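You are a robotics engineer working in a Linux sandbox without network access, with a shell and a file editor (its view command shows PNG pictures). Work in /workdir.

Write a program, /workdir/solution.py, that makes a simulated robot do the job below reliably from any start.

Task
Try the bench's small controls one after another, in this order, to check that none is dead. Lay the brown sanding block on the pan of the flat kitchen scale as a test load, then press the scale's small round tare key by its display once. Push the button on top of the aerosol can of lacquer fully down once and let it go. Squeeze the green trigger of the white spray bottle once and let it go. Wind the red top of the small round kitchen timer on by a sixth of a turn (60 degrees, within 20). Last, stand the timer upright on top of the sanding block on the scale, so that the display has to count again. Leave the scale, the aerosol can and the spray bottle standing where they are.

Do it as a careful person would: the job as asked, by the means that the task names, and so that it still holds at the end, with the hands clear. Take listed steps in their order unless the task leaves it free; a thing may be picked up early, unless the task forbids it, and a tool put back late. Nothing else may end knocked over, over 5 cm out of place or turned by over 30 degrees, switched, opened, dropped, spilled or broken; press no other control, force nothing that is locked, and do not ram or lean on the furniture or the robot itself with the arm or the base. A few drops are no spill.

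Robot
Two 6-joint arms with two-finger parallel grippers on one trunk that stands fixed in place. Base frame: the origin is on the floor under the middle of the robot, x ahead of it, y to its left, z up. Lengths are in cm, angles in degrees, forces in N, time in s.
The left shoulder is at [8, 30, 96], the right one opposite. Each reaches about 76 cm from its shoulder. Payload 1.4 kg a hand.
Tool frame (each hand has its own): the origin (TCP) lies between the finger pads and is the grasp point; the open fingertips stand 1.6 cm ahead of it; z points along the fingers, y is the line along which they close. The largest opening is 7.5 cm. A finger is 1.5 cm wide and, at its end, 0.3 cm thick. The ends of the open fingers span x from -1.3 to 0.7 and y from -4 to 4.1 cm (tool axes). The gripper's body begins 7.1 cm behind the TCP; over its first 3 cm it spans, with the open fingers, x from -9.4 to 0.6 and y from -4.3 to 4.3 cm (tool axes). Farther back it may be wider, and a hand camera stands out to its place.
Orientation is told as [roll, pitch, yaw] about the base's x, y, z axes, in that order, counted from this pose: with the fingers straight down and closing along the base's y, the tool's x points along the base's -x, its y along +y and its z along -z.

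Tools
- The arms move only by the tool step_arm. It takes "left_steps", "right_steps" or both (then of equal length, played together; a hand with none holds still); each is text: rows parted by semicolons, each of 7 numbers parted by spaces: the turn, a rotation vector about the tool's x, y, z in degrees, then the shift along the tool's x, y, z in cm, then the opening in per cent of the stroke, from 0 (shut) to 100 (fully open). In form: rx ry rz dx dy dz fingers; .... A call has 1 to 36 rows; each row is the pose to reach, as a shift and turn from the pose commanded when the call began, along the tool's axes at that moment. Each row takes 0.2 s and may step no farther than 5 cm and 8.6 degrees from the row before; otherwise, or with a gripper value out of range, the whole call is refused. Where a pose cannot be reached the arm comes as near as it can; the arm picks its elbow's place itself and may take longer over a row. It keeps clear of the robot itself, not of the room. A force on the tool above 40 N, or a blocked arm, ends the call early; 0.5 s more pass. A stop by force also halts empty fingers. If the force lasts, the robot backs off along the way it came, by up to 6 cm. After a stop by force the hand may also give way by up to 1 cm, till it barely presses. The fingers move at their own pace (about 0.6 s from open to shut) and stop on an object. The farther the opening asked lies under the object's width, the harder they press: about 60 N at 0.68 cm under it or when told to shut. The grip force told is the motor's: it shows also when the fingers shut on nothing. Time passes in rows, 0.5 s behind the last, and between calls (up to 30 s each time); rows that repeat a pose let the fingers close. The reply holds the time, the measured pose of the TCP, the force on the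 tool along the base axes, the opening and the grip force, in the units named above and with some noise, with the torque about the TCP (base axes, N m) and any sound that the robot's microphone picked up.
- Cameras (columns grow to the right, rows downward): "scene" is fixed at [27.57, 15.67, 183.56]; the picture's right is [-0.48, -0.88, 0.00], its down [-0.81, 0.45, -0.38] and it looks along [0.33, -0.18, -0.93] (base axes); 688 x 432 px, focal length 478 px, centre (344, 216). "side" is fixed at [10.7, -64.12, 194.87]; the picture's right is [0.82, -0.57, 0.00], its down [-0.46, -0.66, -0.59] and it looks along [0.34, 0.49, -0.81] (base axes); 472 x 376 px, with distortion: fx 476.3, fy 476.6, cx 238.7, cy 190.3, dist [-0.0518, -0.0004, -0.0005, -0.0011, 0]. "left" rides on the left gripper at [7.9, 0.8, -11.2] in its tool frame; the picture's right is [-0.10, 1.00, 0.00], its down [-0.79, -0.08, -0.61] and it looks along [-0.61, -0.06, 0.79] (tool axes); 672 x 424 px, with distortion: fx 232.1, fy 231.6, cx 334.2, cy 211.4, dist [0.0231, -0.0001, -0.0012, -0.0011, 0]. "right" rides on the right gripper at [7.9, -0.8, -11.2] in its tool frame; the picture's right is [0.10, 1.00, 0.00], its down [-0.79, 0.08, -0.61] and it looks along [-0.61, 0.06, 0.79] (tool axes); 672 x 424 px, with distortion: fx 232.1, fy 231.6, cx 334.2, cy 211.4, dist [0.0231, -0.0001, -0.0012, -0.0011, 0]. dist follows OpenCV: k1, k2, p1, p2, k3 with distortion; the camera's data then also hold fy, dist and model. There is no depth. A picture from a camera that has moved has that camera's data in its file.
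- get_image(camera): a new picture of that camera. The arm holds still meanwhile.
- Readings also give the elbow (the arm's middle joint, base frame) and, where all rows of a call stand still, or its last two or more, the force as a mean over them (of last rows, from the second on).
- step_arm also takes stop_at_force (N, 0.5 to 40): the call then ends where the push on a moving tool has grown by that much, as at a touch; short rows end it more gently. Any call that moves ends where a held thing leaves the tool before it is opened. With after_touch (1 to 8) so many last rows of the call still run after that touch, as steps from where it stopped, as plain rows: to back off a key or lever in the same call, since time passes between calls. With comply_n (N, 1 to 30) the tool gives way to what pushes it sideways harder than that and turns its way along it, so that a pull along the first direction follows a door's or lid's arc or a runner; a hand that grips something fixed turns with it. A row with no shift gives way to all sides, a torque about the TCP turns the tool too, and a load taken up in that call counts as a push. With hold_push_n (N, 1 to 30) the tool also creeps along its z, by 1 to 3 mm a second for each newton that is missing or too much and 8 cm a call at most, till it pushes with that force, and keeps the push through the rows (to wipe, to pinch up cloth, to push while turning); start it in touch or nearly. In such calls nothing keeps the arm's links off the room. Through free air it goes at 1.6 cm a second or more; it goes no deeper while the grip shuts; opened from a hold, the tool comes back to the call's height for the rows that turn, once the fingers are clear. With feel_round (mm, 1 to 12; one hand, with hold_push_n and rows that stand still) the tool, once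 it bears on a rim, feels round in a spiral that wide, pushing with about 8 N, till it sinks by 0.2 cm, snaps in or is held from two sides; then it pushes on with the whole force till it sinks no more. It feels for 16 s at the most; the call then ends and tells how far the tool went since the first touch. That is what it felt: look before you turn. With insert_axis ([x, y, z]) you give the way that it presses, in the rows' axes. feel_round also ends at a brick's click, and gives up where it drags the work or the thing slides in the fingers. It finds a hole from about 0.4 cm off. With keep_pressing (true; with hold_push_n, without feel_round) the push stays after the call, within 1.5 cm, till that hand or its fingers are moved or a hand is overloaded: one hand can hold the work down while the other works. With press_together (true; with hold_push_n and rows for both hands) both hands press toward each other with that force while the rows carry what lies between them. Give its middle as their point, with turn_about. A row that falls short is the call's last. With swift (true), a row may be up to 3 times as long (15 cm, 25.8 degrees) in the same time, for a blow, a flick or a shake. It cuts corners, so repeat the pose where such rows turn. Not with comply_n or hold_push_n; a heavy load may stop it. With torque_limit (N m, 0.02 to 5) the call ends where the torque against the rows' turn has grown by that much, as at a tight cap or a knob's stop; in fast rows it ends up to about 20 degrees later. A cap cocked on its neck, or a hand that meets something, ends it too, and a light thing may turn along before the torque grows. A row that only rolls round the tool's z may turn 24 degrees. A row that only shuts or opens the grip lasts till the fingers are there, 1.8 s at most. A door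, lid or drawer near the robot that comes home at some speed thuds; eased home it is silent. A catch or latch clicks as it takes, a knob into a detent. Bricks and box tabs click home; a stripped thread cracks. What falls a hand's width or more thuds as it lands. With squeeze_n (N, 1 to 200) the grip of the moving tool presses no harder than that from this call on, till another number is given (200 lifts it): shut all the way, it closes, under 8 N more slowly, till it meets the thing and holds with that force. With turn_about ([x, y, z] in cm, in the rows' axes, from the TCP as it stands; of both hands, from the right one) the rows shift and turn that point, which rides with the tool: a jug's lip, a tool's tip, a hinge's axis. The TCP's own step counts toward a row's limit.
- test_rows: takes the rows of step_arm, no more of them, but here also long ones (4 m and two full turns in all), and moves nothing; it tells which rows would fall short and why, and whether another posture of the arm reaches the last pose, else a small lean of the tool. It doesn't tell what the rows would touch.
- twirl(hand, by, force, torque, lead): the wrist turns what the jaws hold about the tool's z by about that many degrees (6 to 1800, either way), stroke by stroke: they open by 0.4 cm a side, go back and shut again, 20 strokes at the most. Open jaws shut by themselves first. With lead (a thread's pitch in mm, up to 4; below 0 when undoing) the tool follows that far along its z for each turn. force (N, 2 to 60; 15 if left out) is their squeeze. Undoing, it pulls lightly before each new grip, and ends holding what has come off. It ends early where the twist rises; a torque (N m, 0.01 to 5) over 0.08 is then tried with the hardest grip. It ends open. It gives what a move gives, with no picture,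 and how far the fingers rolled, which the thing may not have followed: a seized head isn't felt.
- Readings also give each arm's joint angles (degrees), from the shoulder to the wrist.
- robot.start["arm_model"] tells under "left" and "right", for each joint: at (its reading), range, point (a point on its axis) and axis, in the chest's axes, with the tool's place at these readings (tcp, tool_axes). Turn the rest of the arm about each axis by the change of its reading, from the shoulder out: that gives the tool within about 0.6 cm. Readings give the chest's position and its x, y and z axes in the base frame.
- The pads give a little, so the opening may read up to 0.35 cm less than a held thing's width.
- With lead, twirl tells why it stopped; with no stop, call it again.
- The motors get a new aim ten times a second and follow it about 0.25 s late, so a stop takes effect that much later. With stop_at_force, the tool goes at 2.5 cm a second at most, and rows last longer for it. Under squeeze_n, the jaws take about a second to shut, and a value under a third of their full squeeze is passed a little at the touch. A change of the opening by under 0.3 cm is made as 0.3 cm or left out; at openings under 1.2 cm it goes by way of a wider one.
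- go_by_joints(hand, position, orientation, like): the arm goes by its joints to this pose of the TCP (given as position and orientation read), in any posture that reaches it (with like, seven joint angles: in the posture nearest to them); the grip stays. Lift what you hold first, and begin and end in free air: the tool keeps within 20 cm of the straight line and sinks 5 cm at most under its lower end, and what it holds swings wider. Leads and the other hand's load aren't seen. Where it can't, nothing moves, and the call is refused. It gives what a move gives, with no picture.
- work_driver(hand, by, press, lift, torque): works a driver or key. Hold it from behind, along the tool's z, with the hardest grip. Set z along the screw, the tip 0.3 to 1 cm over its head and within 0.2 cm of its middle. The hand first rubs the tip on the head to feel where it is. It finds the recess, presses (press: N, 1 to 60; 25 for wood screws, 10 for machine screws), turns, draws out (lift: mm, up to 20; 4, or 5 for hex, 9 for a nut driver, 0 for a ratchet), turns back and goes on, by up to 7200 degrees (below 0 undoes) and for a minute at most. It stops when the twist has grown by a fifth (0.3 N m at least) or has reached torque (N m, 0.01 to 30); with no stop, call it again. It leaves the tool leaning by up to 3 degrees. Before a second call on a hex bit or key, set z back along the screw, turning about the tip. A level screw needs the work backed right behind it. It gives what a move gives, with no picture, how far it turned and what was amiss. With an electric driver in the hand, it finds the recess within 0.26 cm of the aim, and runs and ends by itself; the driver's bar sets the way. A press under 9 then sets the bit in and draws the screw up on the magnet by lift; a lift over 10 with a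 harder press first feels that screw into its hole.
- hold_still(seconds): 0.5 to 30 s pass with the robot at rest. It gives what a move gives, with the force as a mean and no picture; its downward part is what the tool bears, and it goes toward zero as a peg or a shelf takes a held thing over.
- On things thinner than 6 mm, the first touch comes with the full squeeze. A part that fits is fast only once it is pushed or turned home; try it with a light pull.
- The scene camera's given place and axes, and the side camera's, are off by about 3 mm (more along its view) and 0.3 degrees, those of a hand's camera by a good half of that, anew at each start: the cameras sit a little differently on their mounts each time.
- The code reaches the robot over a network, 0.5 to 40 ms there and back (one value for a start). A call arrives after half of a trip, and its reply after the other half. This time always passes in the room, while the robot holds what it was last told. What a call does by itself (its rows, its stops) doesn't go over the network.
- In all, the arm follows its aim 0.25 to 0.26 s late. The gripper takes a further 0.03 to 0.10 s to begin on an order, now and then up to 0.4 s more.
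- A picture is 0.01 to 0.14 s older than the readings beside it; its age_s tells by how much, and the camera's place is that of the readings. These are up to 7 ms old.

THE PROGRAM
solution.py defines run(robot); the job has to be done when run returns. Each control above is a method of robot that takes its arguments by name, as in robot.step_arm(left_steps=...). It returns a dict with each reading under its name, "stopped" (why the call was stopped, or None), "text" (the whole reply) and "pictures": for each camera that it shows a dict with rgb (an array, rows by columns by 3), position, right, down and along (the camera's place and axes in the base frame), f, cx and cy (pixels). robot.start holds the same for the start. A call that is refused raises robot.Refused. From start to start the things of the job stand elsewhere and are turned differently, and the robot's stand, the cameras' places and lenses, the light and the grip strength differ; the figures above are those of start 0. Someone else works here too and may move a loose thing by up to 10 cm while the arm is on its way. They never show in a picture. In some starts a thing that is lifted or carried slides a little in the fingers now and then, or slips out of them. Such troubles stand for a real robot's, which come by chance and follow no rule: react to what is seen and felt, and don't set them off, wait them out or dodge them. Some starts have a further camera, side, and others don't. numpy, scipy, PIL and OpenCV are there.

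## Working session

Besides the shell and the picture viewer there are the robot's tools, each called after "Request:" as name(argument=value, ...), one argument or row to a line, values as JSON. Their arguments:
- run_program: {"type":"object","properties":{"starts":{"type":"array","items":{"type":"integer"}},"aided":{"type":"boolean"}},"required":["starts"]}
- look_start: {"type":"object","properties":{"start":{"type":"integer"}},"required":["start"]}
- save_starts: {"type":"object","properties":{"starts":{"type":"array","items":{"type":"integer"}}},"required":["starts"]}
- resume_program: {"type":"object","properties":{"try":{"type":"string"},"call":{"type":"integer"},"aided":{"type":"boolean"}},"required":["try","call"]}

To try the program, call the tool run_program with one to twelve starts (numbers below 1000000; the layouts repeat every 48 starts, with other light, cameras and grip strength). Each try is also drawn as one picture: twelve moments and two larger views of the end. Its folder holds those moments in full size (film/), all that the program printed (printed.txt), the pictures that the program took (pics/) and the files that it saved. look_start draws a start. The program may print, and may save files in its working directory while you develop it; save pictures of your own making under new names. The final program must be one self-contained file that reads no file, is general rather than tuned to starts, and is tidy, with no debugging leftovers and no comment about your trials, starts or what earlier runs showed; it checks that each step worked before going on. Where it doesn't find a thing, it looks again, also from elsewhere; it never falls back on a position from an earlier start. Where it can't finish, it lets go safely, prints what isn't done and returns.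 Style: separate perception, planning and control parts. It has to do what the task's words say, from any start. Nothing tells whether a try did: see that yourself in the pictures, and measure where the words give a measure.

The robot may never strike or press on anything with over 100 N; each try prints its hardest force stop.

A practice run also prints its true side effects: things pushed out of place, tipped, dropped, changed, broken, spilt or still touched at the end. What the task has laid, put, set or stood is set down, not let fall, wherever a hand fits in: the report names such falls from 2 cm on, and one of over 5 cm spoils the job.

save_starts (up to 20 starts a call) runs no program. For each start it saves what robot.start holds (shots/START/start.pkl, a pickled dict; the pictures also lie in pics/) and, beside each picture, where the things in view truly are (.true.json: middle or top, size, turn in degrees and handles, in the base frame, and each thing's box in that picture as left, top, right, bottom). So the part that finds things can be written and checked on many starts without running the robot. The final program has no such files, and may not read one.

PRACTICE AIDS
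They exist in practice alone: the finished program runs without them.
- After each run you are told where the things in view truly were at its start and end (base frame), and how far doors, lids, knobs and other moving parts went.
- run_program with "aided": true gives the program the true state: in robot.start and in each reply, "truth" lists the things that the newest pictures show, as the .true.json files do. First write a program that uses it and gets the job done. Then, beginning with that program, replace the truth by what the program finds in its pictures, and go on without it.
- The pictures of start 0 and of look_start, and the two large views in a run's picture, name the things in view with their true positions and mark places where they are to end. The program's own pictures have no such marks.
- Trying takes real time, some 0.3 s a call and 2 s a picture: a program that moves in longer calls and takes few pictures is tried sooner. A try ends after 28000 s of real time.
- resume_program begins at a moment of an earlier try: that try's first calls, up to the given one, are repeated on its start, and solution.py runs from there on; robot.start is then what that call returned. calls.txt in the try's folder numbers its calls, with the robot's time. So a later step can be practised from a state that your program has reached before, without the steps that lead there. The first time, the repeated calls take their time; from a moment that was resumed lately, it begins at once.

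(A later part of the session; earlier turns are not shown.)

```bash
cd /workdir; ls; ls src dev; cat src/a_head.py src/b_models.py
```

```text
dev
out
pics
runs
shots
solution.py
src
start0
dev:
a1.py
a2.py
build.py
common.py
e1.py
e2.py
e3.py
e4.py
e5.py
e6.py
e7.py
e8.py
explib.py
f1.py
f2.py
f3.py
kin.py
lib.py
par.pkl
shapes.py
t1.py
t2.py
t3.py

src:
a_head.py
b_models.py
c_perc.py
d_arm.py
"""Bench check: load and tare the scale, try the can and the sprayer, wind the timer.

Lengths are in cm, angles in degrees and forces in N. A pose is a 4 x 4 matrix
in the base frame. The parts are: geometry, the models of the things and of the
hand, perception, planning, control, and last the job itself.
"""
import functools
import itertools
from dataclasses import dataclass

import cv2
import numpy as np
from scipy.linalg import block_diag
from scipy.spatial.transform import Rotation

HANDS = ("left", "right")
UP = np.array([0.0, 0.0, 1.0])


class Failure(Exception):
    """A step that cannot be done as things stand."""


# =============================================================================
# Geometry
# =============================================================================

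FINGERS_DOWN = np.diag([-1.0, 1.0, -1.0])


def unit(v):
    return v / (np.linalg.norm(v, axis=-1, keepdims=True) + 1e-12)


def dot(a, b):
    return np.sum(a * b, axis=-1)


def wrap(angle):
    return (angle + 180.0) % 360.0 - 180.0


def rotation(vector):
    """Rotation matrix (or matrices) of a rotation vector."""
    return Rotation.from_rotvec(np.array(vector, float), degrees=True).as_matrix()


def rotation_vector(matrix):
    return Rotation.from_matrix(matrix[..., :3, :3]).as_rotvec(degrees=True)


def pose(position=(0, 0, 0), axes=np.eye(3)):
    result = np.eye(4)
    result[:3, :3], result[:3, 3] = axes, position
    return result


def inverse(a):
    return np.linalg.inv(a)


def transform(a, points):
    return np.asarray(points, float) @ a[:3, :3].T + a[:3, 3]


def shifted(a, by):
    """The pose moved along the base axes."""
    return pose(by) @ a


def turned(a, vector, about):
    """The pose turned by a rotation vector (base axes) about a point."""
    return pose(about, rotation(vector)) @ pose(-np.asarray(about, float)) @ a


def standing(position, yaw):
    return pose(position, rotation(UP * yaw))


def yaw_of(a):
    return np.degrees(np.arctan2(a[1, 0], a[0, 0]))


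def lean_of(a):
    return np.degrees(np.arccos(np.clip(a[2, 2], -1, 1)))


def bearing(vector):
    return np.degrees(np.arctan2(vector[1], vector[0]))


def tool_axes(azimuth, tilt):
    """Fingers raised by tilt from straight down toward azimuth, closing level."""
    return rotation(UP * azimuth) @ rotation([0, -tilt, 0]) @ FINGERS_DOWN


# =============================================================================
# Models of the things (own frame: origin under the middle, z up)
# =============================================================================

BENCH_TOP = 80.0
COLOURS = ("cork", "red", "teal", "lcd", "spot", "dark", "plain")


def level(z, half_x, half_y=None, corner=None, x=0.0, y=0.0):
    """A level outline: a circle, or a rectangle with rounded corners."""
    half_y = half_x if half_y is None else half_y
    corner = min(half_x, half_y) if corner is None else corner
    angle = np.radians(np.arange(7.5, 360, 15))
    way = np.c_[np.cos(angle), np.sin(angle)]
    xy = np.sign(way) * [half_x - corner, half_y - corner] + 1.004 * corner * way + [x, y]
    return np.c_[xy, np.full(len(xy), z)]


def loft(*parts):
    """Edges of a closed solid, given as outlines from the bottom up with a colour between each two.

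    Each row holds a point on the rim of a coloured face, the rim's direction, the
    normals of the face and of its neighbour, the way out of the face, the length
    that the point stands for, the colour, and whether the neighbour's colour differs.
    """
    outlines, colours = list(parts[::2]), list(parts[1::2])
    shrunk = [o.mean(0) + 1e-3 * (o - o.mean(0)) for o in (outlines[0], outlines[-1])]
    v = np.array([shrunk[0], *outlines, shrunk[1]])
    colours = [colours[0], *colours, colours[-1]]
    quads = np.stack([v[:-1], np.roll(v[:-1], -1, 1), np.roll(v[1:], -1, 1), v[1:]], 2)
    normals = unit(np.cross(quads[:, :, 2] - quads[:, :, 0], quads[:, :, 3] - quads[:, :, 1]))
    rows = []
    for i, j in np.ndindex(quads.shape[:2]):
        for side, (di, dj) in enumerate([(-1, 0), (0, 1), (1, 0), (0, -1)]):
            if colours[i] is None or not 0 <= i + di < len(quads):
                continue
            normal, other = normals[i, j], normals[i + di, (j + dj) % quads.shape[1]]
            differs = colours[i] != "plain" and colours[i + di] not in (None, colours[i])
            if not differs and normal @ other > 0.9999:
                continue
            a, b = quads[i, j, side], quads[i, j, (side + 1) % 4]
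            length = np.linalg.norm(b - a)
            count = int(np.ceil(length / 0.6))
            for k in range(count):
                rows.append([*(a + (b - a) * (k + 0.5) / count), *unit(b - a), *normal, *other,
                             *unit(np.cross(b - a, normal)), length / count,
                             COLOURS.index(colours[i]), differs])
    return np.array(rows)


@dataclass
class Model:
    edges: list       # what a camera sees of it: lofts
    prisms: list      # what a hand must keep clear of: x, y, half x, half y, corner, bottom, top
    marks: list       # coloured patches to search for: colour, place, width
    symmetry: float   # the turn after which it looks the same; 0 for a round thing

    def __post_init__(self):
        self.edges = np.concatenate(self.edges)


BLOCK_SIZE = np.array([11.0, 6.2, 3.0])
TIMER_RADIUS, TIMER_HEIGHT = 3.1, 6.4
PAN, PAN_SIZE = np.array([1.8, 0.0, 1.8]), np.array([14.0, 14.6])
TARE_KEY = np.array([-8.6, -5.5, 2.1])
DISPLAY = np.array([-8.6, 0.0, 1.8])
CAN_BUTTON = np.array([0.0, 0.0, 19.9])
TRIGGER_GRIP = np.array([0.0, -1.35, 21.0])  # midway between the trigger and the back of the collar

MODELS = {
    "scale": Model(
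        [loft(level(1.25, 10.9, 8.37, 2.0), "plain", level(1.8, 10.9, 8.37, 2.0)),
         loft(level(1.8, 0.89, x=-8.6, y=-5.5), "dark", level(1.97, 0.89, x=-8.6, y=-5.5)),
         loft(level(1.8, 1.18, 2.98, 0.02, x=-8.6), "lcd", level(1.82, 1.18, 2.98, 0.02, x=-8.6))],
        [(0, 0, 11, 8.5, 2.0, 0, 1.8), (-8.6, -5.5, 0.9, 0.9, 0.9, 0, 2.1)],
        [("spot", TARE_KEY, 1.8), ("lcd", DISPLAY, 3.0)], 360),
    "block": Model(
        [loft(level(0.3, 5.45, 3.06, 0.35), "cork", level(2.7, 5.45, 3.06, 0.35), "cork",
              level(3.0, 5.1, 2.7, 0.35))],
        [(0, 0, 5.5, 3.1, 0, 0, 3.0)], [("cork", (0, 0, 2.0), 6.0)], 180),
    "timer": Model(
        [loft(level(0, 3.1), "plain", level(3.4, 3.12), "plain", level(5.07, 3.0), "red", level(5.42, 3.0),
              "red", level(5.85, 2.73), "red", level(6.44, 1.0))],
        [(0, 0, 3.1, 3.1, 3.1, 0, TIMER_HEIGHT)], [("red", (0, 0, 5.8), 5.0)], 0),
    "can": Model(
        [loft(level(0, 3.27), "plain", level(12.85, 3.27), "teal", level(15.11, 3.27), "plain",
              level(16.5, 2.97), "plain", level(17.3, 1.97), "plain", level(18, 1.51)),
         loft(level(18.6, 0.8), "plain", level(19.85, 0.8))],
        [(0, 0, 3.3, 3.3, 3.3, 0, 16.5), (0, 0, 2.4, 2.4, 2.4, 0, 18.0), (0, 0, 0.8, 0.8, 0.8, 0, 19.9)],
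        [("teal", (0, 0, 14.5), 2.5), ("spot", (0, 0, 16.0), 6.0)], 0),
    "bottle": Model(
        [loft(level(0, 2.6, 5.4), "plain", level(9.5, 2.6, 5.4), "plain", level(12, 2.6, 4.48), "plain",
              level(14, 2.4, 3.44), "plain", level(16, 1.85, 2.4), "plain", level(18, 1.39), "plain",
              level(20.7, 1.39), None, level(20.77, 1.54), "teal", level(22.43, 1.54), None,
              level(22.5, 0.96), "teal", level(23.8, 0.96), None, level(24, 0.96)),
         loft(level(20.08, 0.56, 0.27, 0.1, y=-4.2), "teal", level(22, 0.56, 0.27, 0.1, y=-4.4), "teal",
              level(24.4, 0.56, 0.27, 0.1, y=-3.76), None, level(24.6, 0.56, 0.27, 0.1, y=-3.76)),
         loft(level(25.28, 0.7, 0.5, 0.1, y=-5.3), "teal", level(26.56, 0.7, 0.5, 0.1, y=-5.3)),
         loft(level(24.3, 1.2, 4.2, 0.3, y=-0.2), None, level(24.4, 1.2, 4.2, 0.3, y=-0.2), "plain",
              level(26.2, 1.2, 3.95, 0.3, y=-0.45), "plain", level(26.9, 1.0, 3.45, 0.3, y=-0.85))],
        [(0, 0, 2.9, 5.5, 2.6, 0, 12.0), (0, 0, 2.6, 4.5, 2.4, 0, 14.5), (0, 0, 2.3, 3.2, 2.3, 0, 17.0),
         (0, 0, 1.6, 1.6, 1.6, 0, 22.5), (0, -4.2, 0.6, 0.5, 0, 20.0, 24.0), (0, -0.1, 1.3, 4.4, 0.3, 23.5, 27.0),
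         (0, -5.2, 0.7, 0.7, 0, 25.2, 26.6)],
        [("teal", (0, 0, 21.7), 2.0), ("teal", (0, -5.3, 26.0), 1.5)], 360),
    "stamp": Model(
        [loft(level(0.45, 1.41, 3.02, 0.1), "cork", level(1.95, 1.41, 3.02, 0.1)),
         loft(level(3.5, 0.6), None, level(4.5, 0.6), "cork", level(6.3, 1.38), "cork", level(7.2, 1.38),
              "cork", level(7.6, 1.1))],
        [(0, 0, 1.5, 3.1, 0, 0, 2.2), (0, 0, 0.9, 0.9, 0.9, 0, 5.0), (0, 0, 1.5, 1.5, 1.5, 5.0, 7.8)],
        [("cork", (0, 0, 3.5), 3.0)], 180),
}
THINGS = tuple(MODELS)


def distances(name, place, points, limit=10.0):
    """How far points lie outside a thing's prisms (below zero inside), up to a limit."""
    prisms = np.array(MODELS[name].prisms).reshape(-1, 7)
    local = transform(inverse(place), points)
    bounds = np.r_[(np.abs(prisms[:, :2]) + prisms[:, 2:4]).max(0, initial=0), prisms[:, 6].max(initial=0)]
    near = np.all(np.abs(local) < bounds + limit, axis=-1)
    x, y, z = local[near].reshape(-1, 3).T[..., None]
    middle_x, middle_y, half_x, half_y, corner, bottom, top = prisms.T
    dx, dy = np.abs(x - middle_x) - half_x + corner, np.abs(y - middle_y) - half_y + corner
    aside = np.hypot(dx.clip(0), dy.clip(0)) + np.maximum(dx, dy).clip(None, 0) - corner
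    above = np.maximum(z - top, bottom - z)
    outside = np.hypot(aside.clip(0), above.clip(0)) + np.maximum(aside, above).clip(None, 0)
    result = np.full(near.shape, float(limit))
    result[near] = outside.min(1, initial=limit)
    return result


# The hand, in its tool frame. A finger is told from its root to its tip by rows of:
# z, x of its back and front edges, y of its inner and outer faces (fingers shut).
STROKE = 7.5
TIP, TIP_RADIUS = np.array([0.1, 0.0, 1.0]), 0.55  # centre and radius of the fingers' round end
FINGER = np.array([(-6.3, -9.4, 0.85, 0.25, 2.25),
                   (-5.3, -6.5, 0.85, 0.2, 2.25),
                   (-3.0, -4.05, 0.85, 0.1, 1.18),
                   (-1.6, -2.73, 0.85, 0.0, 0.6),
                   (0.0, -1.71, 0.85, 0.0, 0.32),
                   (1.2, -0.65, 0.7, 0.0, 0.23),
                   (1.38, -0.44, 0.4, 0.0, 0.2)])


def finger_loft(side):
    outlines = [level(z, (front - back) / 2, (outer - inner) / 2, 0.03, (front + back) / 2,
                      side * (STROKE + outer + inner) / 2) for z, back, front, inner, outer in FINGER[1:]]
    return loft(outlines[0], None, *[part for o in outlines[1:] for part in (o, "dark")][:-1])


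MODELS["open fingers"] = Model([finger_loft(-1), finger_loft(1)], [], [], 360)


@functools.lru_cache(maxsize=None)
def finger_balls(opening):
    """Balls (centre, radius) that fill both fingers."""
    balls = []
    for z in (1.1, 0.4, -0.4, -1.2, -2.1, -3.1, -4.3, -5.7):
        back, front, inner, outer = (np.interp(z, FINGER[:, 0], column) for column in FINGER.T[1:])
        radius = max(0.45, (outer - inner) / 2)
        count = int(np.ceil((front - back) / (1.7 * radius)))
        for x, side in itertools.product(np.linspace(back + radius, front - radius, count), (-1, 1)):
            balls.append((x, side * (opening + inner + outer) / 2, z, radius))
    return np.array(balls)


def palm_balls(hand):
    """Balls that fill the gripper's body, and its camera on the stalk."""
    side = 0.8 if hand == "left" else -0.8
    return np.array([*[(x, y, -7.8, 1.4) for x in (-8.3, -5.7, -3.1, -0.5) for y in (-3.2, -1.1, 1.1, 3.2)],
                     *[(-4.3, 0, z, 3.2) for z in (-10.5, -13.5, -16.7)], (-8.2, 0, -9.3, 1.9),
                     *[(x, side * x / 8, -11.7, 0.8) for x in (-0.5, 1.0, 2.5, 4.0, 5.5)],
                     (8.0, side, -11.7, 1.7)])
```

```bash
cd /workdir; cat src/c_perc.py src/d_arm.py
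```

```text
# =============================================================================
# Perception
# =============================================================================

# Doubts of a pose: standard deviations of its shift along and its turn about the base axes.
FIXED = np.full(6, 1e-4)
RESTING = np.array([0.3, 0.3, 0.03, 0.1, 0.1, 2.0])
LOOSE = np.array([1.0, 1.0, 1.0, 5.0, 5.0, 5.0])
SURE, LOST = 0.6, 0.45  # support of a thing that is taken as seen, and as gone


def ramp(value, low, high):
    return np.clip((value - low) / (high - low), 0, 1)


def colour_maps(rgb):
    """For each of COLOURS, how strongly each pixel shows it; the last two follow the brightness."""
    image = cv2.GaussianBlur(rgb.astype(np.float32), (0, 0), 0.6)
    pixels = image[::3, ::3].reshape(-1, 3)
    pixels = pixels[(pixels.max(1) < 250) & (pixels.min(1) > 0.7 * pixels.max(1))]
    white = np.median(pixels[pixels.sum(1) >= np.median(pixels.sum(1))], axis=0)
    red, green, blue = np.moveaxis(image / white, -1, 0)
    grey = (red + green + blue) / 3 + 0.06
    around = cv2.morphologyEx(grey, cv2.MORPH_CLOSE, np.ones((61, 61), np.uint8))
    return np.stack([
        ramp(np.minimum(green - blue, 2 * (red - green)) / grey, 0.06, 0.30),
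        ramp((red - 2 * green + blue) / grey, 0.15, 0.75) * ramp((red - blue) / grey, 0.0, 0.2),
        ramp((np.minimum(green, 1.2 * blue) - red) / grey, 0.12, 0.50),
        ramp((green - (red + blue) / 2) / grey, 0.015, 0.085),
        ramp(1 - grey / around, 0.1, 0.55),
        -3 * np.sqrt(grey), 5 * np.sqrt(grey)]).astype(np.float32)


def camera_of(picture):
    axes = np.array([picture["right"], picture["down"], picture["along"]], float).T
    return pose(picture["position"], Rotation.from_matrix(axes).as_matrix())


class View:
    """A picture, its camera's pose, and the robot's balls (centre, radius) that hide things in it."""

    def __init__(self, picture, camera, balls=np.empty((0, 4))):
        self.maps = colour_maps(picture["rgb"])
        self.camera = camera
        self.focal = np.array([picture["f"], picture.get("fy", picture["f"])])
        self.centre = np.array([picture["cx"], picture["cy"]])
        self.distortion = np.array(picture.get("dist", np.zeros(5)), float)
        balls = balls[np.linalg.norm(balls[:, :3] - self.eye, axis=1) > balls[:, 3] + 2]
        self.balls = np.c_[transform(inverse(camera), balls[:, :3]), balls[:, 3] + 0.15]

    @property
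    def eye(self):
        return self.camera[:3, 3]

    def project(self, points):
        local = (points - self.eye) @ self.camera[:3, :3]
        depth = np.maximum(local[..., 2], 1e-3)
        x, y = np.clip(local[..., 0] / depth, -3, 3), np.clip(local[..., 1] / depth, -3, 3)
        k1, k2, p1, p2, k3 = self.distortion
        r2 = x * x + y * y
        gain = 1 + r2 * (k1 + r2 * (k2 + r2 * k3))
        bent = np.stack([x * gain + 2 * p1 * x * y + p2 * (r2 + 2 * x * x),
                         y * gain + 2 * p2 * x * y + p1 * (r2 + 2 * y * y)], -1)
        return np.where(r2[..., None] < 4, bent * self.focal + self.centre, -1e3)

    def at_height(self, pixels, z):
        """Where the rays through pixels meet a level plane; far away if they never do."""
        flat = cv2.undistortPoints(((pixels - self.centre) / self.focal)[None], np.eye(3), self.distortion)
        rays = np.c_[flat.reshape(-1, 2), np.ones(len(pixels))] @ self.camera[:3, :3].T
        reach = (z - self.eye[2]) / rays[:, 2:]
        return self.eye + np.where(reach > 0, reach, 1e4) * rays

    def shows(self, points):
        """Which points lie in the picture and not behind the robot."""
        pixels = self.project(points)
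        inside = np.all((pixels > 3) & (pixels < np.array(self.maps.shape[:0:-1]) - 4), axis=-1)
        local = (points - self.eye) @ self.camera[:3, :3]
        along = unit(local) @ self.balls[:, :3].T
        aside = dot(self.balls[:, :3], self.balls[:, :3]) - along ** 2
        before = (along > 0) & (along < np.linalg.norm(local, axis=-1, keepdims=True))
        return inside & ~np.any(before & (aside < self.balls[:, 3] ** 2), axis=-1)

    def sample(self, colour, points):
        """The colour maps (an index into COLOURS for each point) read at the points."""
        pixels = np.clip(self.project(points), 0, np.array(self.maps.shape[:0:-1]) - 1.001)
        u, v = np.moveaxis(pixels.astype(int), -1, 0)
        a, b = np.moveaxis(pixels % 1, -1, 0)
        maps = self.maps
        return ((maps[colour, v, u] * (1 - a) + maps[colour, v, u + 1] * a) * (1 - b)
                + (maps[colour, v + 1, u] * (1 - a) + maps[colour, v + 1, u + 1] * a) * b)


class Contour:
    """The edges that a thing at a place would show in a view, with other things about it."""

    def __init__(self, view, name, place, others=None):
        self.view = view
        edges = MODELS[name].edges
        sight = transform(inverse(place), view.eye) - edges[:, :3]
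        facing, neighbour_facing = dot(edges[:, 6:9], sight) > 0, dot(edges[:, 9:12], sight) > 0
        chosen = facing & (~neighbour_facing | (edges[:, 17] > 0))
        edges, sight = edges[chosen], sight[chosen]
        own_rays = edges[:, None, :3] + unit(sight)[:, None] * np.arange(1, 10, 1.5)[:, None]
        edges = edges[distances(name, np.eye(4), own_rays).min(1) > -0.35]

        points = transform(place, edges[:, :3])
        sight = points - view.eye
        across = np.cross(edges[:, 3:6] @ place[:3, :3].T, unit(sight))
        across *= np.sign(dot(across, edges[:, 12:15] @ place[:3, :3].T))[:, None]
        pixel = np.linalg.norm(sight, axis=1) / view.focal[0]
        pixel *= (unit(sight) @ view.camera[:3, 2]).clip(0.4) ** 1.5
        length = edges[:, 15] * np.linalg.norm(across, axis=1) / pixel

        seen = view.shows(points)
        for other, other_place in (others or {}).items():
            if other != name:
                rays = points[seen, None] - sight[seen, None] * np.geomspace(0.015, 0.8, 18)[:, None]
                seen[seen] = distances(other, other_place, rays, 0).min(1) >= 0
        self.share_seen = length[seen].sum() / (length.sum() + 1e-9)
        self.points, self.outward = points[seen], unit(across[seen])
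        self.pixel, self.length = pixel[seen], length[seen]
        self.colour = edges[seen, 16].astype(int)
        self.plain = self.colour == COLOURS.index("plain")

    def weights(self):
        """The points' shares of the contour, each colour in sight counting alike."""
        totals = np.bincount(self.colour, self.length, len(COLOURS))
        weights = self.length / np.maximum(totals[self.colour], 30.0)
        return weights / max(weights.sum(), 1.0)

    def contrast(self, gap, moved):
        """For each set of moved points, how much more colour lies gap pixels inside than outside."""
        step = self.outward * (gap * self.pixel)[:, None]
        fall = self.view.sample(self.colour, moved - step) - self.view.sample(self.colour, moved + step)
        return np.where(self.plain, np.abs(fall), fall).clip(0, 0.8) @ self.weights()

    def search(self, reach):
        """Offset (pixels, outward) and strength of the likeliest edge near each point."""
        offsets = np.arange(-reach - 3, reach + 4.0)
        steps = offsets[None, :, None] * (self.outward * self.pixel[:, None])[:, None]
        line = self.view.sample(self.colour[:, None], self.points[:, None] + steps)
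        fall = 0.6 * (line[:, 1:-3] - line[:, 3:-1]) + 0.4 * (line[:, :-4] - line[:, 4:])
        fall = np.where(self.plain[:, None], np.abs(fall), fall)
        offsets, before, here, after = offsets[3:-3], fall[:, :-2], fall[:, 1:-1], fall[:, 2:]
        peaks = np.where((here >= before) & (here > after), here.clip(0, 0.8), 0)
        best = np.argmax(peaks * np.exp(-0.5 * (offsets / reach) ** 2), axis=1)
        pick = np.arange(len(best)), best
        bend = np.minimum(before[pick] - 2 * here[pick] + after[pick], -1e-6)
        fine = np.clip(0.5 * (before[pick] - after[pick]) / bend, -0.5, 0.5)
        return offsets[best] + fine, ramp(peaks[pick], 0.08, 0.3)

    def support(self):
        """The share of the contour that the picture bears out; less where little of it is in sight."""
        offset, strength = self.search(3)
        slack = np.maximum(1.0, 0.08 / self.pixel)
        borne_out = (strength * ramp(-np.abs(offset) / slack, -2.5, -1.2)) @ self.weights()
        return float(borne_out * min(1, 3 * self.share_seen))


def nudged(a, change, about):
    """The pose shifted by the first half of change and turned by the second."""
    return shifted(turned(a, change[3:], about), change[:3])


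def change_between(a, b):
    return np.concatenate([b[..., :3, 3] - a[..., :3, 3], rotation_vector(b @ inverse(a))], axis=-1)


def levers(contour, about):
    """By how many pixels the edges move outward for a change of pose about a point."""
    turning = np.radians(np.cross(contour.points - about, contour.outward))
    return np.c_[contour.outward, turning] / contour.pixel[:, None]


def refine(view, places, doubt, reaches, others=None, camera_doubt=np.diag(FIXED ** 2), pivot=None,
           camera_change=np.zeros(6)):
    """Fits the things' places, and within camera_doubt (a covariance) the camera, to a view's edges.

    The view's camera is corrected, turning about the pivot and beginning from camera_change.
    Gives the fitted places and the covariance of the camera's pose that remains.
    """
    start = view.camera
    pivot = view.eye if pivot is None else pivot
    prior = block_diag(np.linalg.inv(camera_doubt), *[np.diag(doubt ** -2.0)] * len(places))
    change, information = np.r_[camera_change, np.zeros(6 * len(places))], prior
    fitted, view.camera = dict(places), nudged(start, camera_change, pivot)
    for reach in reaches if places else ():
        rows, offsets, weights = [], [], []
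        for k, name in enumerate(places, 1):
            contour = Contour(view, name, fitted[name], others)
            offset, strength = contour.search(reach)
            row = np.zeros((len(offset), len(prior)))
            row[:, :6] = -levers(contour, pivot + change[:3])
            row[:, 6 * k:6 * k + 6] = levers(contour, fitted[name][:3, 3])
            rows.append(row)
            offsets.append(offset)
            weights.append(strength * contour.length * np.where(contour.plain, 0.03, 0.12))
        rows, offsets, weights = map(np.concatenate, (rows, offsets, weights))
        step = np.zeros(len(prior))
        for tolerance in np.geomspace(reach, max(reach / 3, 1.2), 5):
            weighted = rows.T * weights / (1 + ((offsets - rows @ step) / tolerance) ** 2) ** 2
            information = weighted @ rows + prior
            step = np.linalg.solve(information, weighted @ offsets - prior @ change)
        change += step
        view.camera = nudged(start, change[:6], pivot)
        fitted = {name: nudged(places[name], change[6 * k:6 * k + 6], places[name][:3, 3])
                  for k, name in enumerate(places, 1)}
    return fitted, np.linalg.inv(information)[:6, :6]


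def likeliest_change(view, places, others, doubt, pivot):
    """Tries many changes of the camera's pose, drawn from its doubt, for the best fit of the contours."""
    contours = [Contour(view, name, place, others) for name, place in places.items()]
    draws = np.random.default_rng(0).standard_normal((700, 6))
    draws[0] = 0
    root, best = np.linalg.cholesky(doubt), np.zeros(6)
    for spread, gap in ((1.3, 6), (0.5, 4), (0.2, 3)):
        trials = best + spread * draws
        changes = trials @ root.T
        turns = rotation(changes[:, 3:])
        score = -0.15 * dot(trials, trials)
        for contour in contours:
            moved = (contour.points - pivot - changes[:, None, :3]) @ turns + pivot
            score += contour.contrast(gap, moved) * np.sqrt(contour.length.sum())
        best = trials[np.argmax(score)]
    return root @ best


def patches(view, colour, width, height, middle, allowed):
    """Allowed places at a height where the view shows patches of a colour, about as wide as given."""
    size = width * view.focal[0] / max(np.linalg.norm([*middle[:2], height] - view.eye), 12)
    strength = view.maps[COLOURS.index(colour)]
    blob = cv2.GaussianBlur(strength, (0, 0), size / 4) - 0.6 * cv2.GaussianBlur(strength, (0, 0), size * 0.7)
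    peaks = (blob == cv2.dilate(blob, np.ones((int(size / 2) | 3,) * 2))) & (blob > 0.08)
    if not peaks.any():
        return []
    points = view.at_height(np.argwhere(peaks)[np.argsort(-blob[peaks]), ::-1], height)
    return points[allowed(points) & view.shows(points)][:10]


def find(view, name, middle, allowed, others, doubt=RESTING):
    """Searches a view for a thing whose foot is level with middle. Gives its support and place."""
    model = MODELS[name]
    guesses = []
    for colour, mark, width in model.marks:
        steps = np.linspace(-1, 1, 7) * max(1.0, width / 2)
        shifts = np.array(list(itertools.product(steps, steps, [0])))
        for point in patches(view, colour, width, middle[2] + mark[2], middle, allowed):
            if not model.symmetry and colour == "teal":
                point = point + 2.5 * unit((point - view.eye) * [1, 1, 0])  # the band is seen on the near side
            for yaw in np.arange(0, max(model.symmetry, 1), 12):
                place = standing(point, yaw) @ pose(-np.array(mark, float))
                contour = Contour(view, name, place)
                if contour.share_seen > 0.25:
                    gap = max(2.5, 0.7 * (steps[1] - steps[0]) / np.median(contour.pixel))
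                    scores = contour.contrast(gap, contour.points + shifts[:, None])
                    guesses.append((scores.max(), shifted(place, shifts[np.argmax(scores)]), int(gap)))
    results = [(0.0, None)]
    for _, place, gap in sorted(guesses, key=lambda guess: -guess[0])[:10]:
        for free, reaches in (([2, 2, 0, 0, 0, 12], (2 * gap + 2, gap + 2)), (0, (4, 3))):
            place = refine(view, {name: place}, np.maximum(doubt, free), reaches)[0][name]
        overlap = [distances(other, at, transform(place, [0, 0, 1.0])) for other, at in others.items()
                   if other != name]
        if min(overlap, default=1) > 0 and allowed(place[None, :3, 3])[0]:
            results.append((Contour(view, name, place, others).support(), place))
    return max(results, key=lambda result: result[0])


# =============================================================================
# Planning
# =============================================================================

def signed_angle(a, b, axis):
    """The angle about an axis from a to b."""
    return np.degrees(np.arctan2(dot(np.cross(a, b), axis), dot(a, b) - dot(a, axis) * dot(b, axis)))


def spun(axis, angles, vectors):
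    return (rotation(np.outer(angles, axis)) @ vectors[..., None])[..., 0]


class Arm:
    """Kinematics of one arm, for many postures (rows of six joint angles) at a time."""

    JOINTS = [0, 1, 3, 4, 5, 6]
    STIFFNESS = np.array([80.0, 80.0, 80.0, 10.0, 10.0, 10.0])  # N m per radian

    def __init__(self, start, hand):
        model = {key: np.array(value, float) for key, value in start["arm_model"][hand].items()}
        chest = pose(start["chest position"], np.array(start["chest axes"]).T)
        self.zero, self.limits = model["at"][self.JOINTS], model["range"][self.JOINTS]
        self.points = transform(chest, model["point"][self.JOINTS])
        self.axes = unit(model["axis"][self.JOINTS] @ chest[:3, :3].T)
        self.tool = chest @ pose(model["tcp"], Rotation.from_matrix(model["tool_axes"].T).as_matrix())
        self.wrist = self.points[4] + dot(self.points[5] - self.points[4], self.axes[4]) * self.axes[4]
        upper, fore = np.diff(self.points[1:4], axis=0)
        self.straight = self.zero[2] - signed_angle(upper, fore, self.axes[1])
        self.palm = palm_balls(hand)
        motor = self.wrist + 6.5 * unit(self.points[4] - self.wrist)
        self.limbs = [(1, np.linspace(*self.points[1:3], 6), 4.8), (2, np.linspace(*self.points[2:4], 7), 4.5),
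                      (3, np.array([motor]), 4.2)]

    def links(self, postures):
        """How each of the six links has moved from where the model gives it."""
        change = np.atleast_2d(postures) - self.zero
        links = np.tile(np.eye(4), (len(change), 6, 1, 1))
        turns = rotation((change[..., None] * self.axes).reshape(-1, 3)).reshape(-1, 6, 3, 3)
        links[..., :3, :3] = turns
        links[..., :3, 3] = self.points - (turns @ self.points[..., None])[..., 0]
        for k in range(1, 6):
            links[:, k] = links[:, k - 1] @ links[:, k]
        return links

    def poses(self, postures):
        return self.links(postures)[:, 5] @ self.tool

    def postures(self, poses):
        """The postures that reach the poses; NaN where a pose is too far."""
        motion = np.reshape(poses, (-1, 4, 4)) @ inverse(self.tool)
        base, shoulder, elbow, bend = self.points[:4]
        swing_axis, pitch_axis, _, _, side_axis, roll_axis = self.axes
        wrist = motion[:, :3, :3] @ self.wrist + motion[:, :3, 3]
        swing = signed_angle(self.wrist - base, wrist - base, swing_axis)
        wrist = base + spun(swing_axis, -swing, wrist - base)
        ahead, aside = (spun(swing_axis, -swing, motion[:, :3, :3] @ v) for v in (roll_axis, side_axis))
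        pitch = signed_angle(roll_axis, ahead, pitch_axis)
        ahead, aside = spun(pitch_axis, -pitch, ahead), spun(pitch_axis, -pitch, aside)
        side = signed_angle(roll_axis, ahead, side_axis)
        roll = signed_angle(side_axis, spun(side_axis, -side, aside), roll_axis)
        span = wrist - spun(pitch_axis, pitch, self.wrist - bend) - shoulder
        upper, fore = elbow - shoulder, bend - elbow
        cosine = (dot(span, span) - upper @ upper - fore @ fore) / 2 / np.sqrt((upper @ upper) * (fore @ fore))
        fold = np.degrees(np.arccos(cosine.clip(-1, 1))) + self.straight - self.zero[2]
        lift = signed_angle(upper + spun(pitch_axis, fold, fore), span, pitch_axis)
        result = self.zero + np.c_[swing, lift, fold, pitch - lift - fold, side, roll]
        result[:, [0, 3, 5]] = wrap(result[:, [0, 3, 5]])
        result[np.abs(cosine) > 1] = np.nan
        return result

    def slack(self, postures):
        """Degrees left to the nearest joint limit or to a stretched elbow."""
        room = np.minimum(postures - self.limits[:, 0], self.limits[:, 1] - postures)
        room[:, 2] = np.minimum(room[:, 2], (postures[:, 2] - self.straight - 12) / 2)
        return np.nan_to_num(room.min(1), nan=-90.0)

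    def balls(self, postures, opening, error=np.eye(4), extra=np.empty((0, 4))):
        """Centres (for each posture) and radii of the balls that fill the arm and the hand."""
        links = self.links(postures)
        hand = np.concatenate([self.palm, finger_balls(opening), extra])
        groups = [(links[:, k], centres, np.full(len(centres), radius)) for k, centres, radius in self.limbs]
        groups.append((links[:, 5] @ self.tool @ error, hand[:, :3], hand[:, 3]))
        return (np.concatenate([centres @ link[:, :3, :3].transpose(0, 2, 1) + link[:, None, :3, 3]
                                for link, centres, _ in groups], axis=1),
                np.concatenate([radii for _, _, radii in groups]))

    def straining(self, posture, force, at):
        """The posture to command so that the soft arm, held at posture, exerts a force at a point."""
        links = self.links(posture)[0]
        axes = (links[:, :3, :3] @ self.axes[..., None])[..., 0]
        points = (links[:, :3, :3] @ self.points[..., None])[..., 0] + links[:, :3, 3]
        return posture + np.degrees(np.cross(axes, (at - points) / 100) @ force / self.STIFFNESS)
```

```bash
cd /workdir; cat dev/lib.py dev/build.py dev/t1.py; cat dev/e8.py
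```

```text
import sys; sys.path.insert(0,'/workdir/dev')
from common import *
import common
from build import source
exec(compile(source(),'solution','exec'))
np.set_printoptions(precision=2,suppress=True,linewidth=200)
NAMES={'block':('sanding block',0),'timer':('kitchen timer',-90),'scale':('kitchen scale',90),'can':('lacquer spray can',90),'bottle':('spray bottle',-90),'stamp':('rubber stamp',90)}
def true_places(things):
    if not isinstance(things,dict): things={t['name']:t for t in things}
    out={}
    for n,(k,dy) in NAMES.items():
        if k in things:
            t=things[k]; out[n]=standing([*t['centre'][:2],t['foot_top_z'][0]],t['yaw']+dy)@pose([0,.35*(n=='bottle'),0])
    return out
def read_pose(o,h): return pose(o[h+'_position'],Rotation.from_euler('xyz',o[h+'_orientation'],degrees=True).as_matrix()@FINGERS_DOWN)
class View(View):
    def __init__(s,p,camera=None,balls=np.empty((0,4))):
        super().__init__(p,camera_of(p) if camera is None else camera,balls); s.rgb=p['rgb']
def draw(view,places,S=2,rgb=None,label=False):
    im=cv2.resize(view.rgb if rgb is None else rgb,None,fx=S,fy=S,interpolation=cv2.INTER_CUBIC)
    for n,p in places.items():
        c=Contour(view,n,p,places)
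        if not len(c.points): continue
        off,st=c.search(3)
        for uv,o,s in zip((view.project(c.points)+.5)*S-.5,off,st):
            cv2.circle(im,tuple((uv*16).astype(int)),10,(0,255,0) if s>.3 and abs(o)<1.5 else (255,0,255),-1,cv2.LINE_AA,4)
        if label: cv2.putText(im,'%s %.2f'%(n,c.support()),tuple((view.project(c.points).mean(0)*S).astype(int)+10),0,.45,(0,0,255),1)
    return im
def hand_views(n):
    L=runlog(n); last={}
    for i,(name,kw,o) in enumerate(L):
        if not o: continue
        last.update({k:v for k,v in o.items() if k!='pictures'})
        for c,p in o.get('pictures',{}).items(): yield i,c,p,dict(last)
def robot_balls(arms,o):
    out=[]
    for h in HANDS:
        c,r=arms[h].balls(np.array(o[h+'_joint angles'])[Arm.JOINTS],o[h+'_opening']); out.append(np.c_[c[0],r])
    return np.concatenate(out)
def in_reach(P): return np.min([np.linalg.norm(P[:,:2]-[8,y],axis=1) for y in(30,-30)],0)<76
import sys,glob
def source(parts='abcdefg'):
    return ''.join(open(f).read() for f in sorted(glob.glob('/workdir/src/[a-z]_*.py')) if f.split('/')[-1][0] in parts)
if __name__=='__main__':
    s=source(sys.argv[1] if len(sys.argv)>1 else 'abcdefg')
    for f in sys.argv[2:]: s+='\n\n'+open(f).read()
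    open('/workdir/solution.py','w').write(s); print(len(s.splitlines()),'lines')
from lib import *
import time
from multiprocessing import Pool
cv2.setNumThreads(1)
cam=sys.argv[1]
def one(s):
    st=load(s); arms={h:Arm(st,h) for h in HANDS}; T=true_places(truth(s))
    v=View(st['pictures'][cam],None,robot_balls(arms,st)); t=time.time(); P={}; out={}
    for n in THINGS:
        sup,p=find(v,n,np.array([58,0,80.]),lambda X:in_reach(X)&(X[:,0]>30),P)
        sym=MODELS[n].symmetry
        if p is None: out[n]=(0,99,0,0,0,0,0); continue
        if sup>.5: P[n]=p
        d=p[:2,3]-T[n][:2,3]; dy=(yaw_of(p)-yaw_of(T[n])+sym/2)%sym-sym/2 if sym else 0
        c=Contour(v,n,T[n],T)
        out[n]=(sup,np.linalg.norm(d),dy,*d,c.share_seen,0)
    return out,time.time()-t
if __name__=='__main__':
    R=Pool(2).map(one,range(60))
    print('time',np.mean([r[1] for r in R]))
    for n in THINGS:
        A=np.array([r[0][n] for r in R]); ok=(A[:,1]<2)&(np.abs(A[:,2])<15)
        print(n,'ok',ok.sum(),'sup',np.percentile(A[ok,0],[0,5,25,50]),'d',A[ok,3:5].mean(0),A[ok,3:5].std(0),'yaw',A[ok,2].std().round(1),'bad',[(int(s),*map(float,A[s,[0,1,5]].round(1))) for s in np.where(~ok)[0]])
import pickle
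def run(robot):
    log=[('start',{},robot.start)]; S=robot.start
    def call(n,**k):
        try: o=getattr(robot,n)(**k)
        except robot.Refused as e: print('refused',n,k,e); return
        log.append((n,k,o))
        if o.get('stopped'): print(o['stopped'],k)
        return o
    arms={h:Arm(S,h) for h in HANDS}
    def go(h,p,az,tilt,cams=None,roll=0):
        R=tool_axes(az,tilt)@rotation([0,0,roll]); q=arms[h].postures(pose(p,R))
        if arms[h].slack(q)[0]<1: print('skip',h,p,az,tilt,q.round()); return
        call('go_by_joints',hand=h,position=list(map(float,p)),orientation=list(Rotation.from_matrix(R@FINGERS_DOWN).as_euler('xyz',degrees=True)))
        call('hold_still',seconds=.5)
        for c in cams or [h]: call('get_image',camera=c)
    T={t['name']:np.array(t['centre']) for t in S['truth'] if 'centre' in t}
    c=T['kitchen scale']; c[2]=0; b=T['sanding block']; b[2]=0; t=T['kitchen timer']; t[2]=0
    L='left'; Rr='right'
    go(L,[38,30,101],0,5)
    go(L,b+[0,0,98],0,25); go(L,b+[0,0,98],-40,25); go(L,b+[0,0,98],-80,20); go(L,b+[0,0,98],30,35);go(L,b+[0,0,98],0,25)
    go(L,c+[0,3,98],-30,45); go(L,c+[0,3,95],-10,45); go(L,c+[0,3,95],-55,45)
    go(L,t+[-3,0,100],-10,50); go(L,t+[-3,0,100],-45,50); go(L,t+[-3,0,100],20,50); go(L,t+[-1,0,97],-20,60)
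    go(L,[30,35,104],0,15)
    go(Rr,[27,-28,101],10,5)
    go(Rr,c+[-20,-6,100],20,10); go(Rr,c+[-12,-6,97],30,20); go(Rr,c+[-9,-5.5,92],30,25); go(Rr,c+[-9,-3,95],60,25); go(Rr,c+[-9,-3,95],0,25)
    go(Rr,c+[-3,0,100],35,50); go(Rr,c+[3,-10,108],10,55); go(Rr,c+[8,-14,110],0,70);go(Rr,c+[8,-14,110],-15,85)
    go(Rr,c+[-15,-14,112],0,60)
    go(Rr,c+[-16,-27,112],0,60);go(Rr,c+[-14,-27,112],0,75); go(Rr,c+[-12,-27,110],0,85);  go(Rr,c+[-14,-27,104],0,70); go(Rr,c+[-14,-27,104],25,70); go(Rr,c+[-14,-27,104],-25,70)
    go(Rr,[30,-30,108],0,30)
    if abs(c[0]-60)<1 and abs(c[1])<1:
        go(Rr,[33,-8,120],75,80)
        for az,tilt in((0,20),(-60,20),(60,20),(-60,70),(0,70)): go(L,[36,14,105],az,tilt,[Rr,'scene','side'])
    pickle.dump(log,open('log.pkl','wb'))
```

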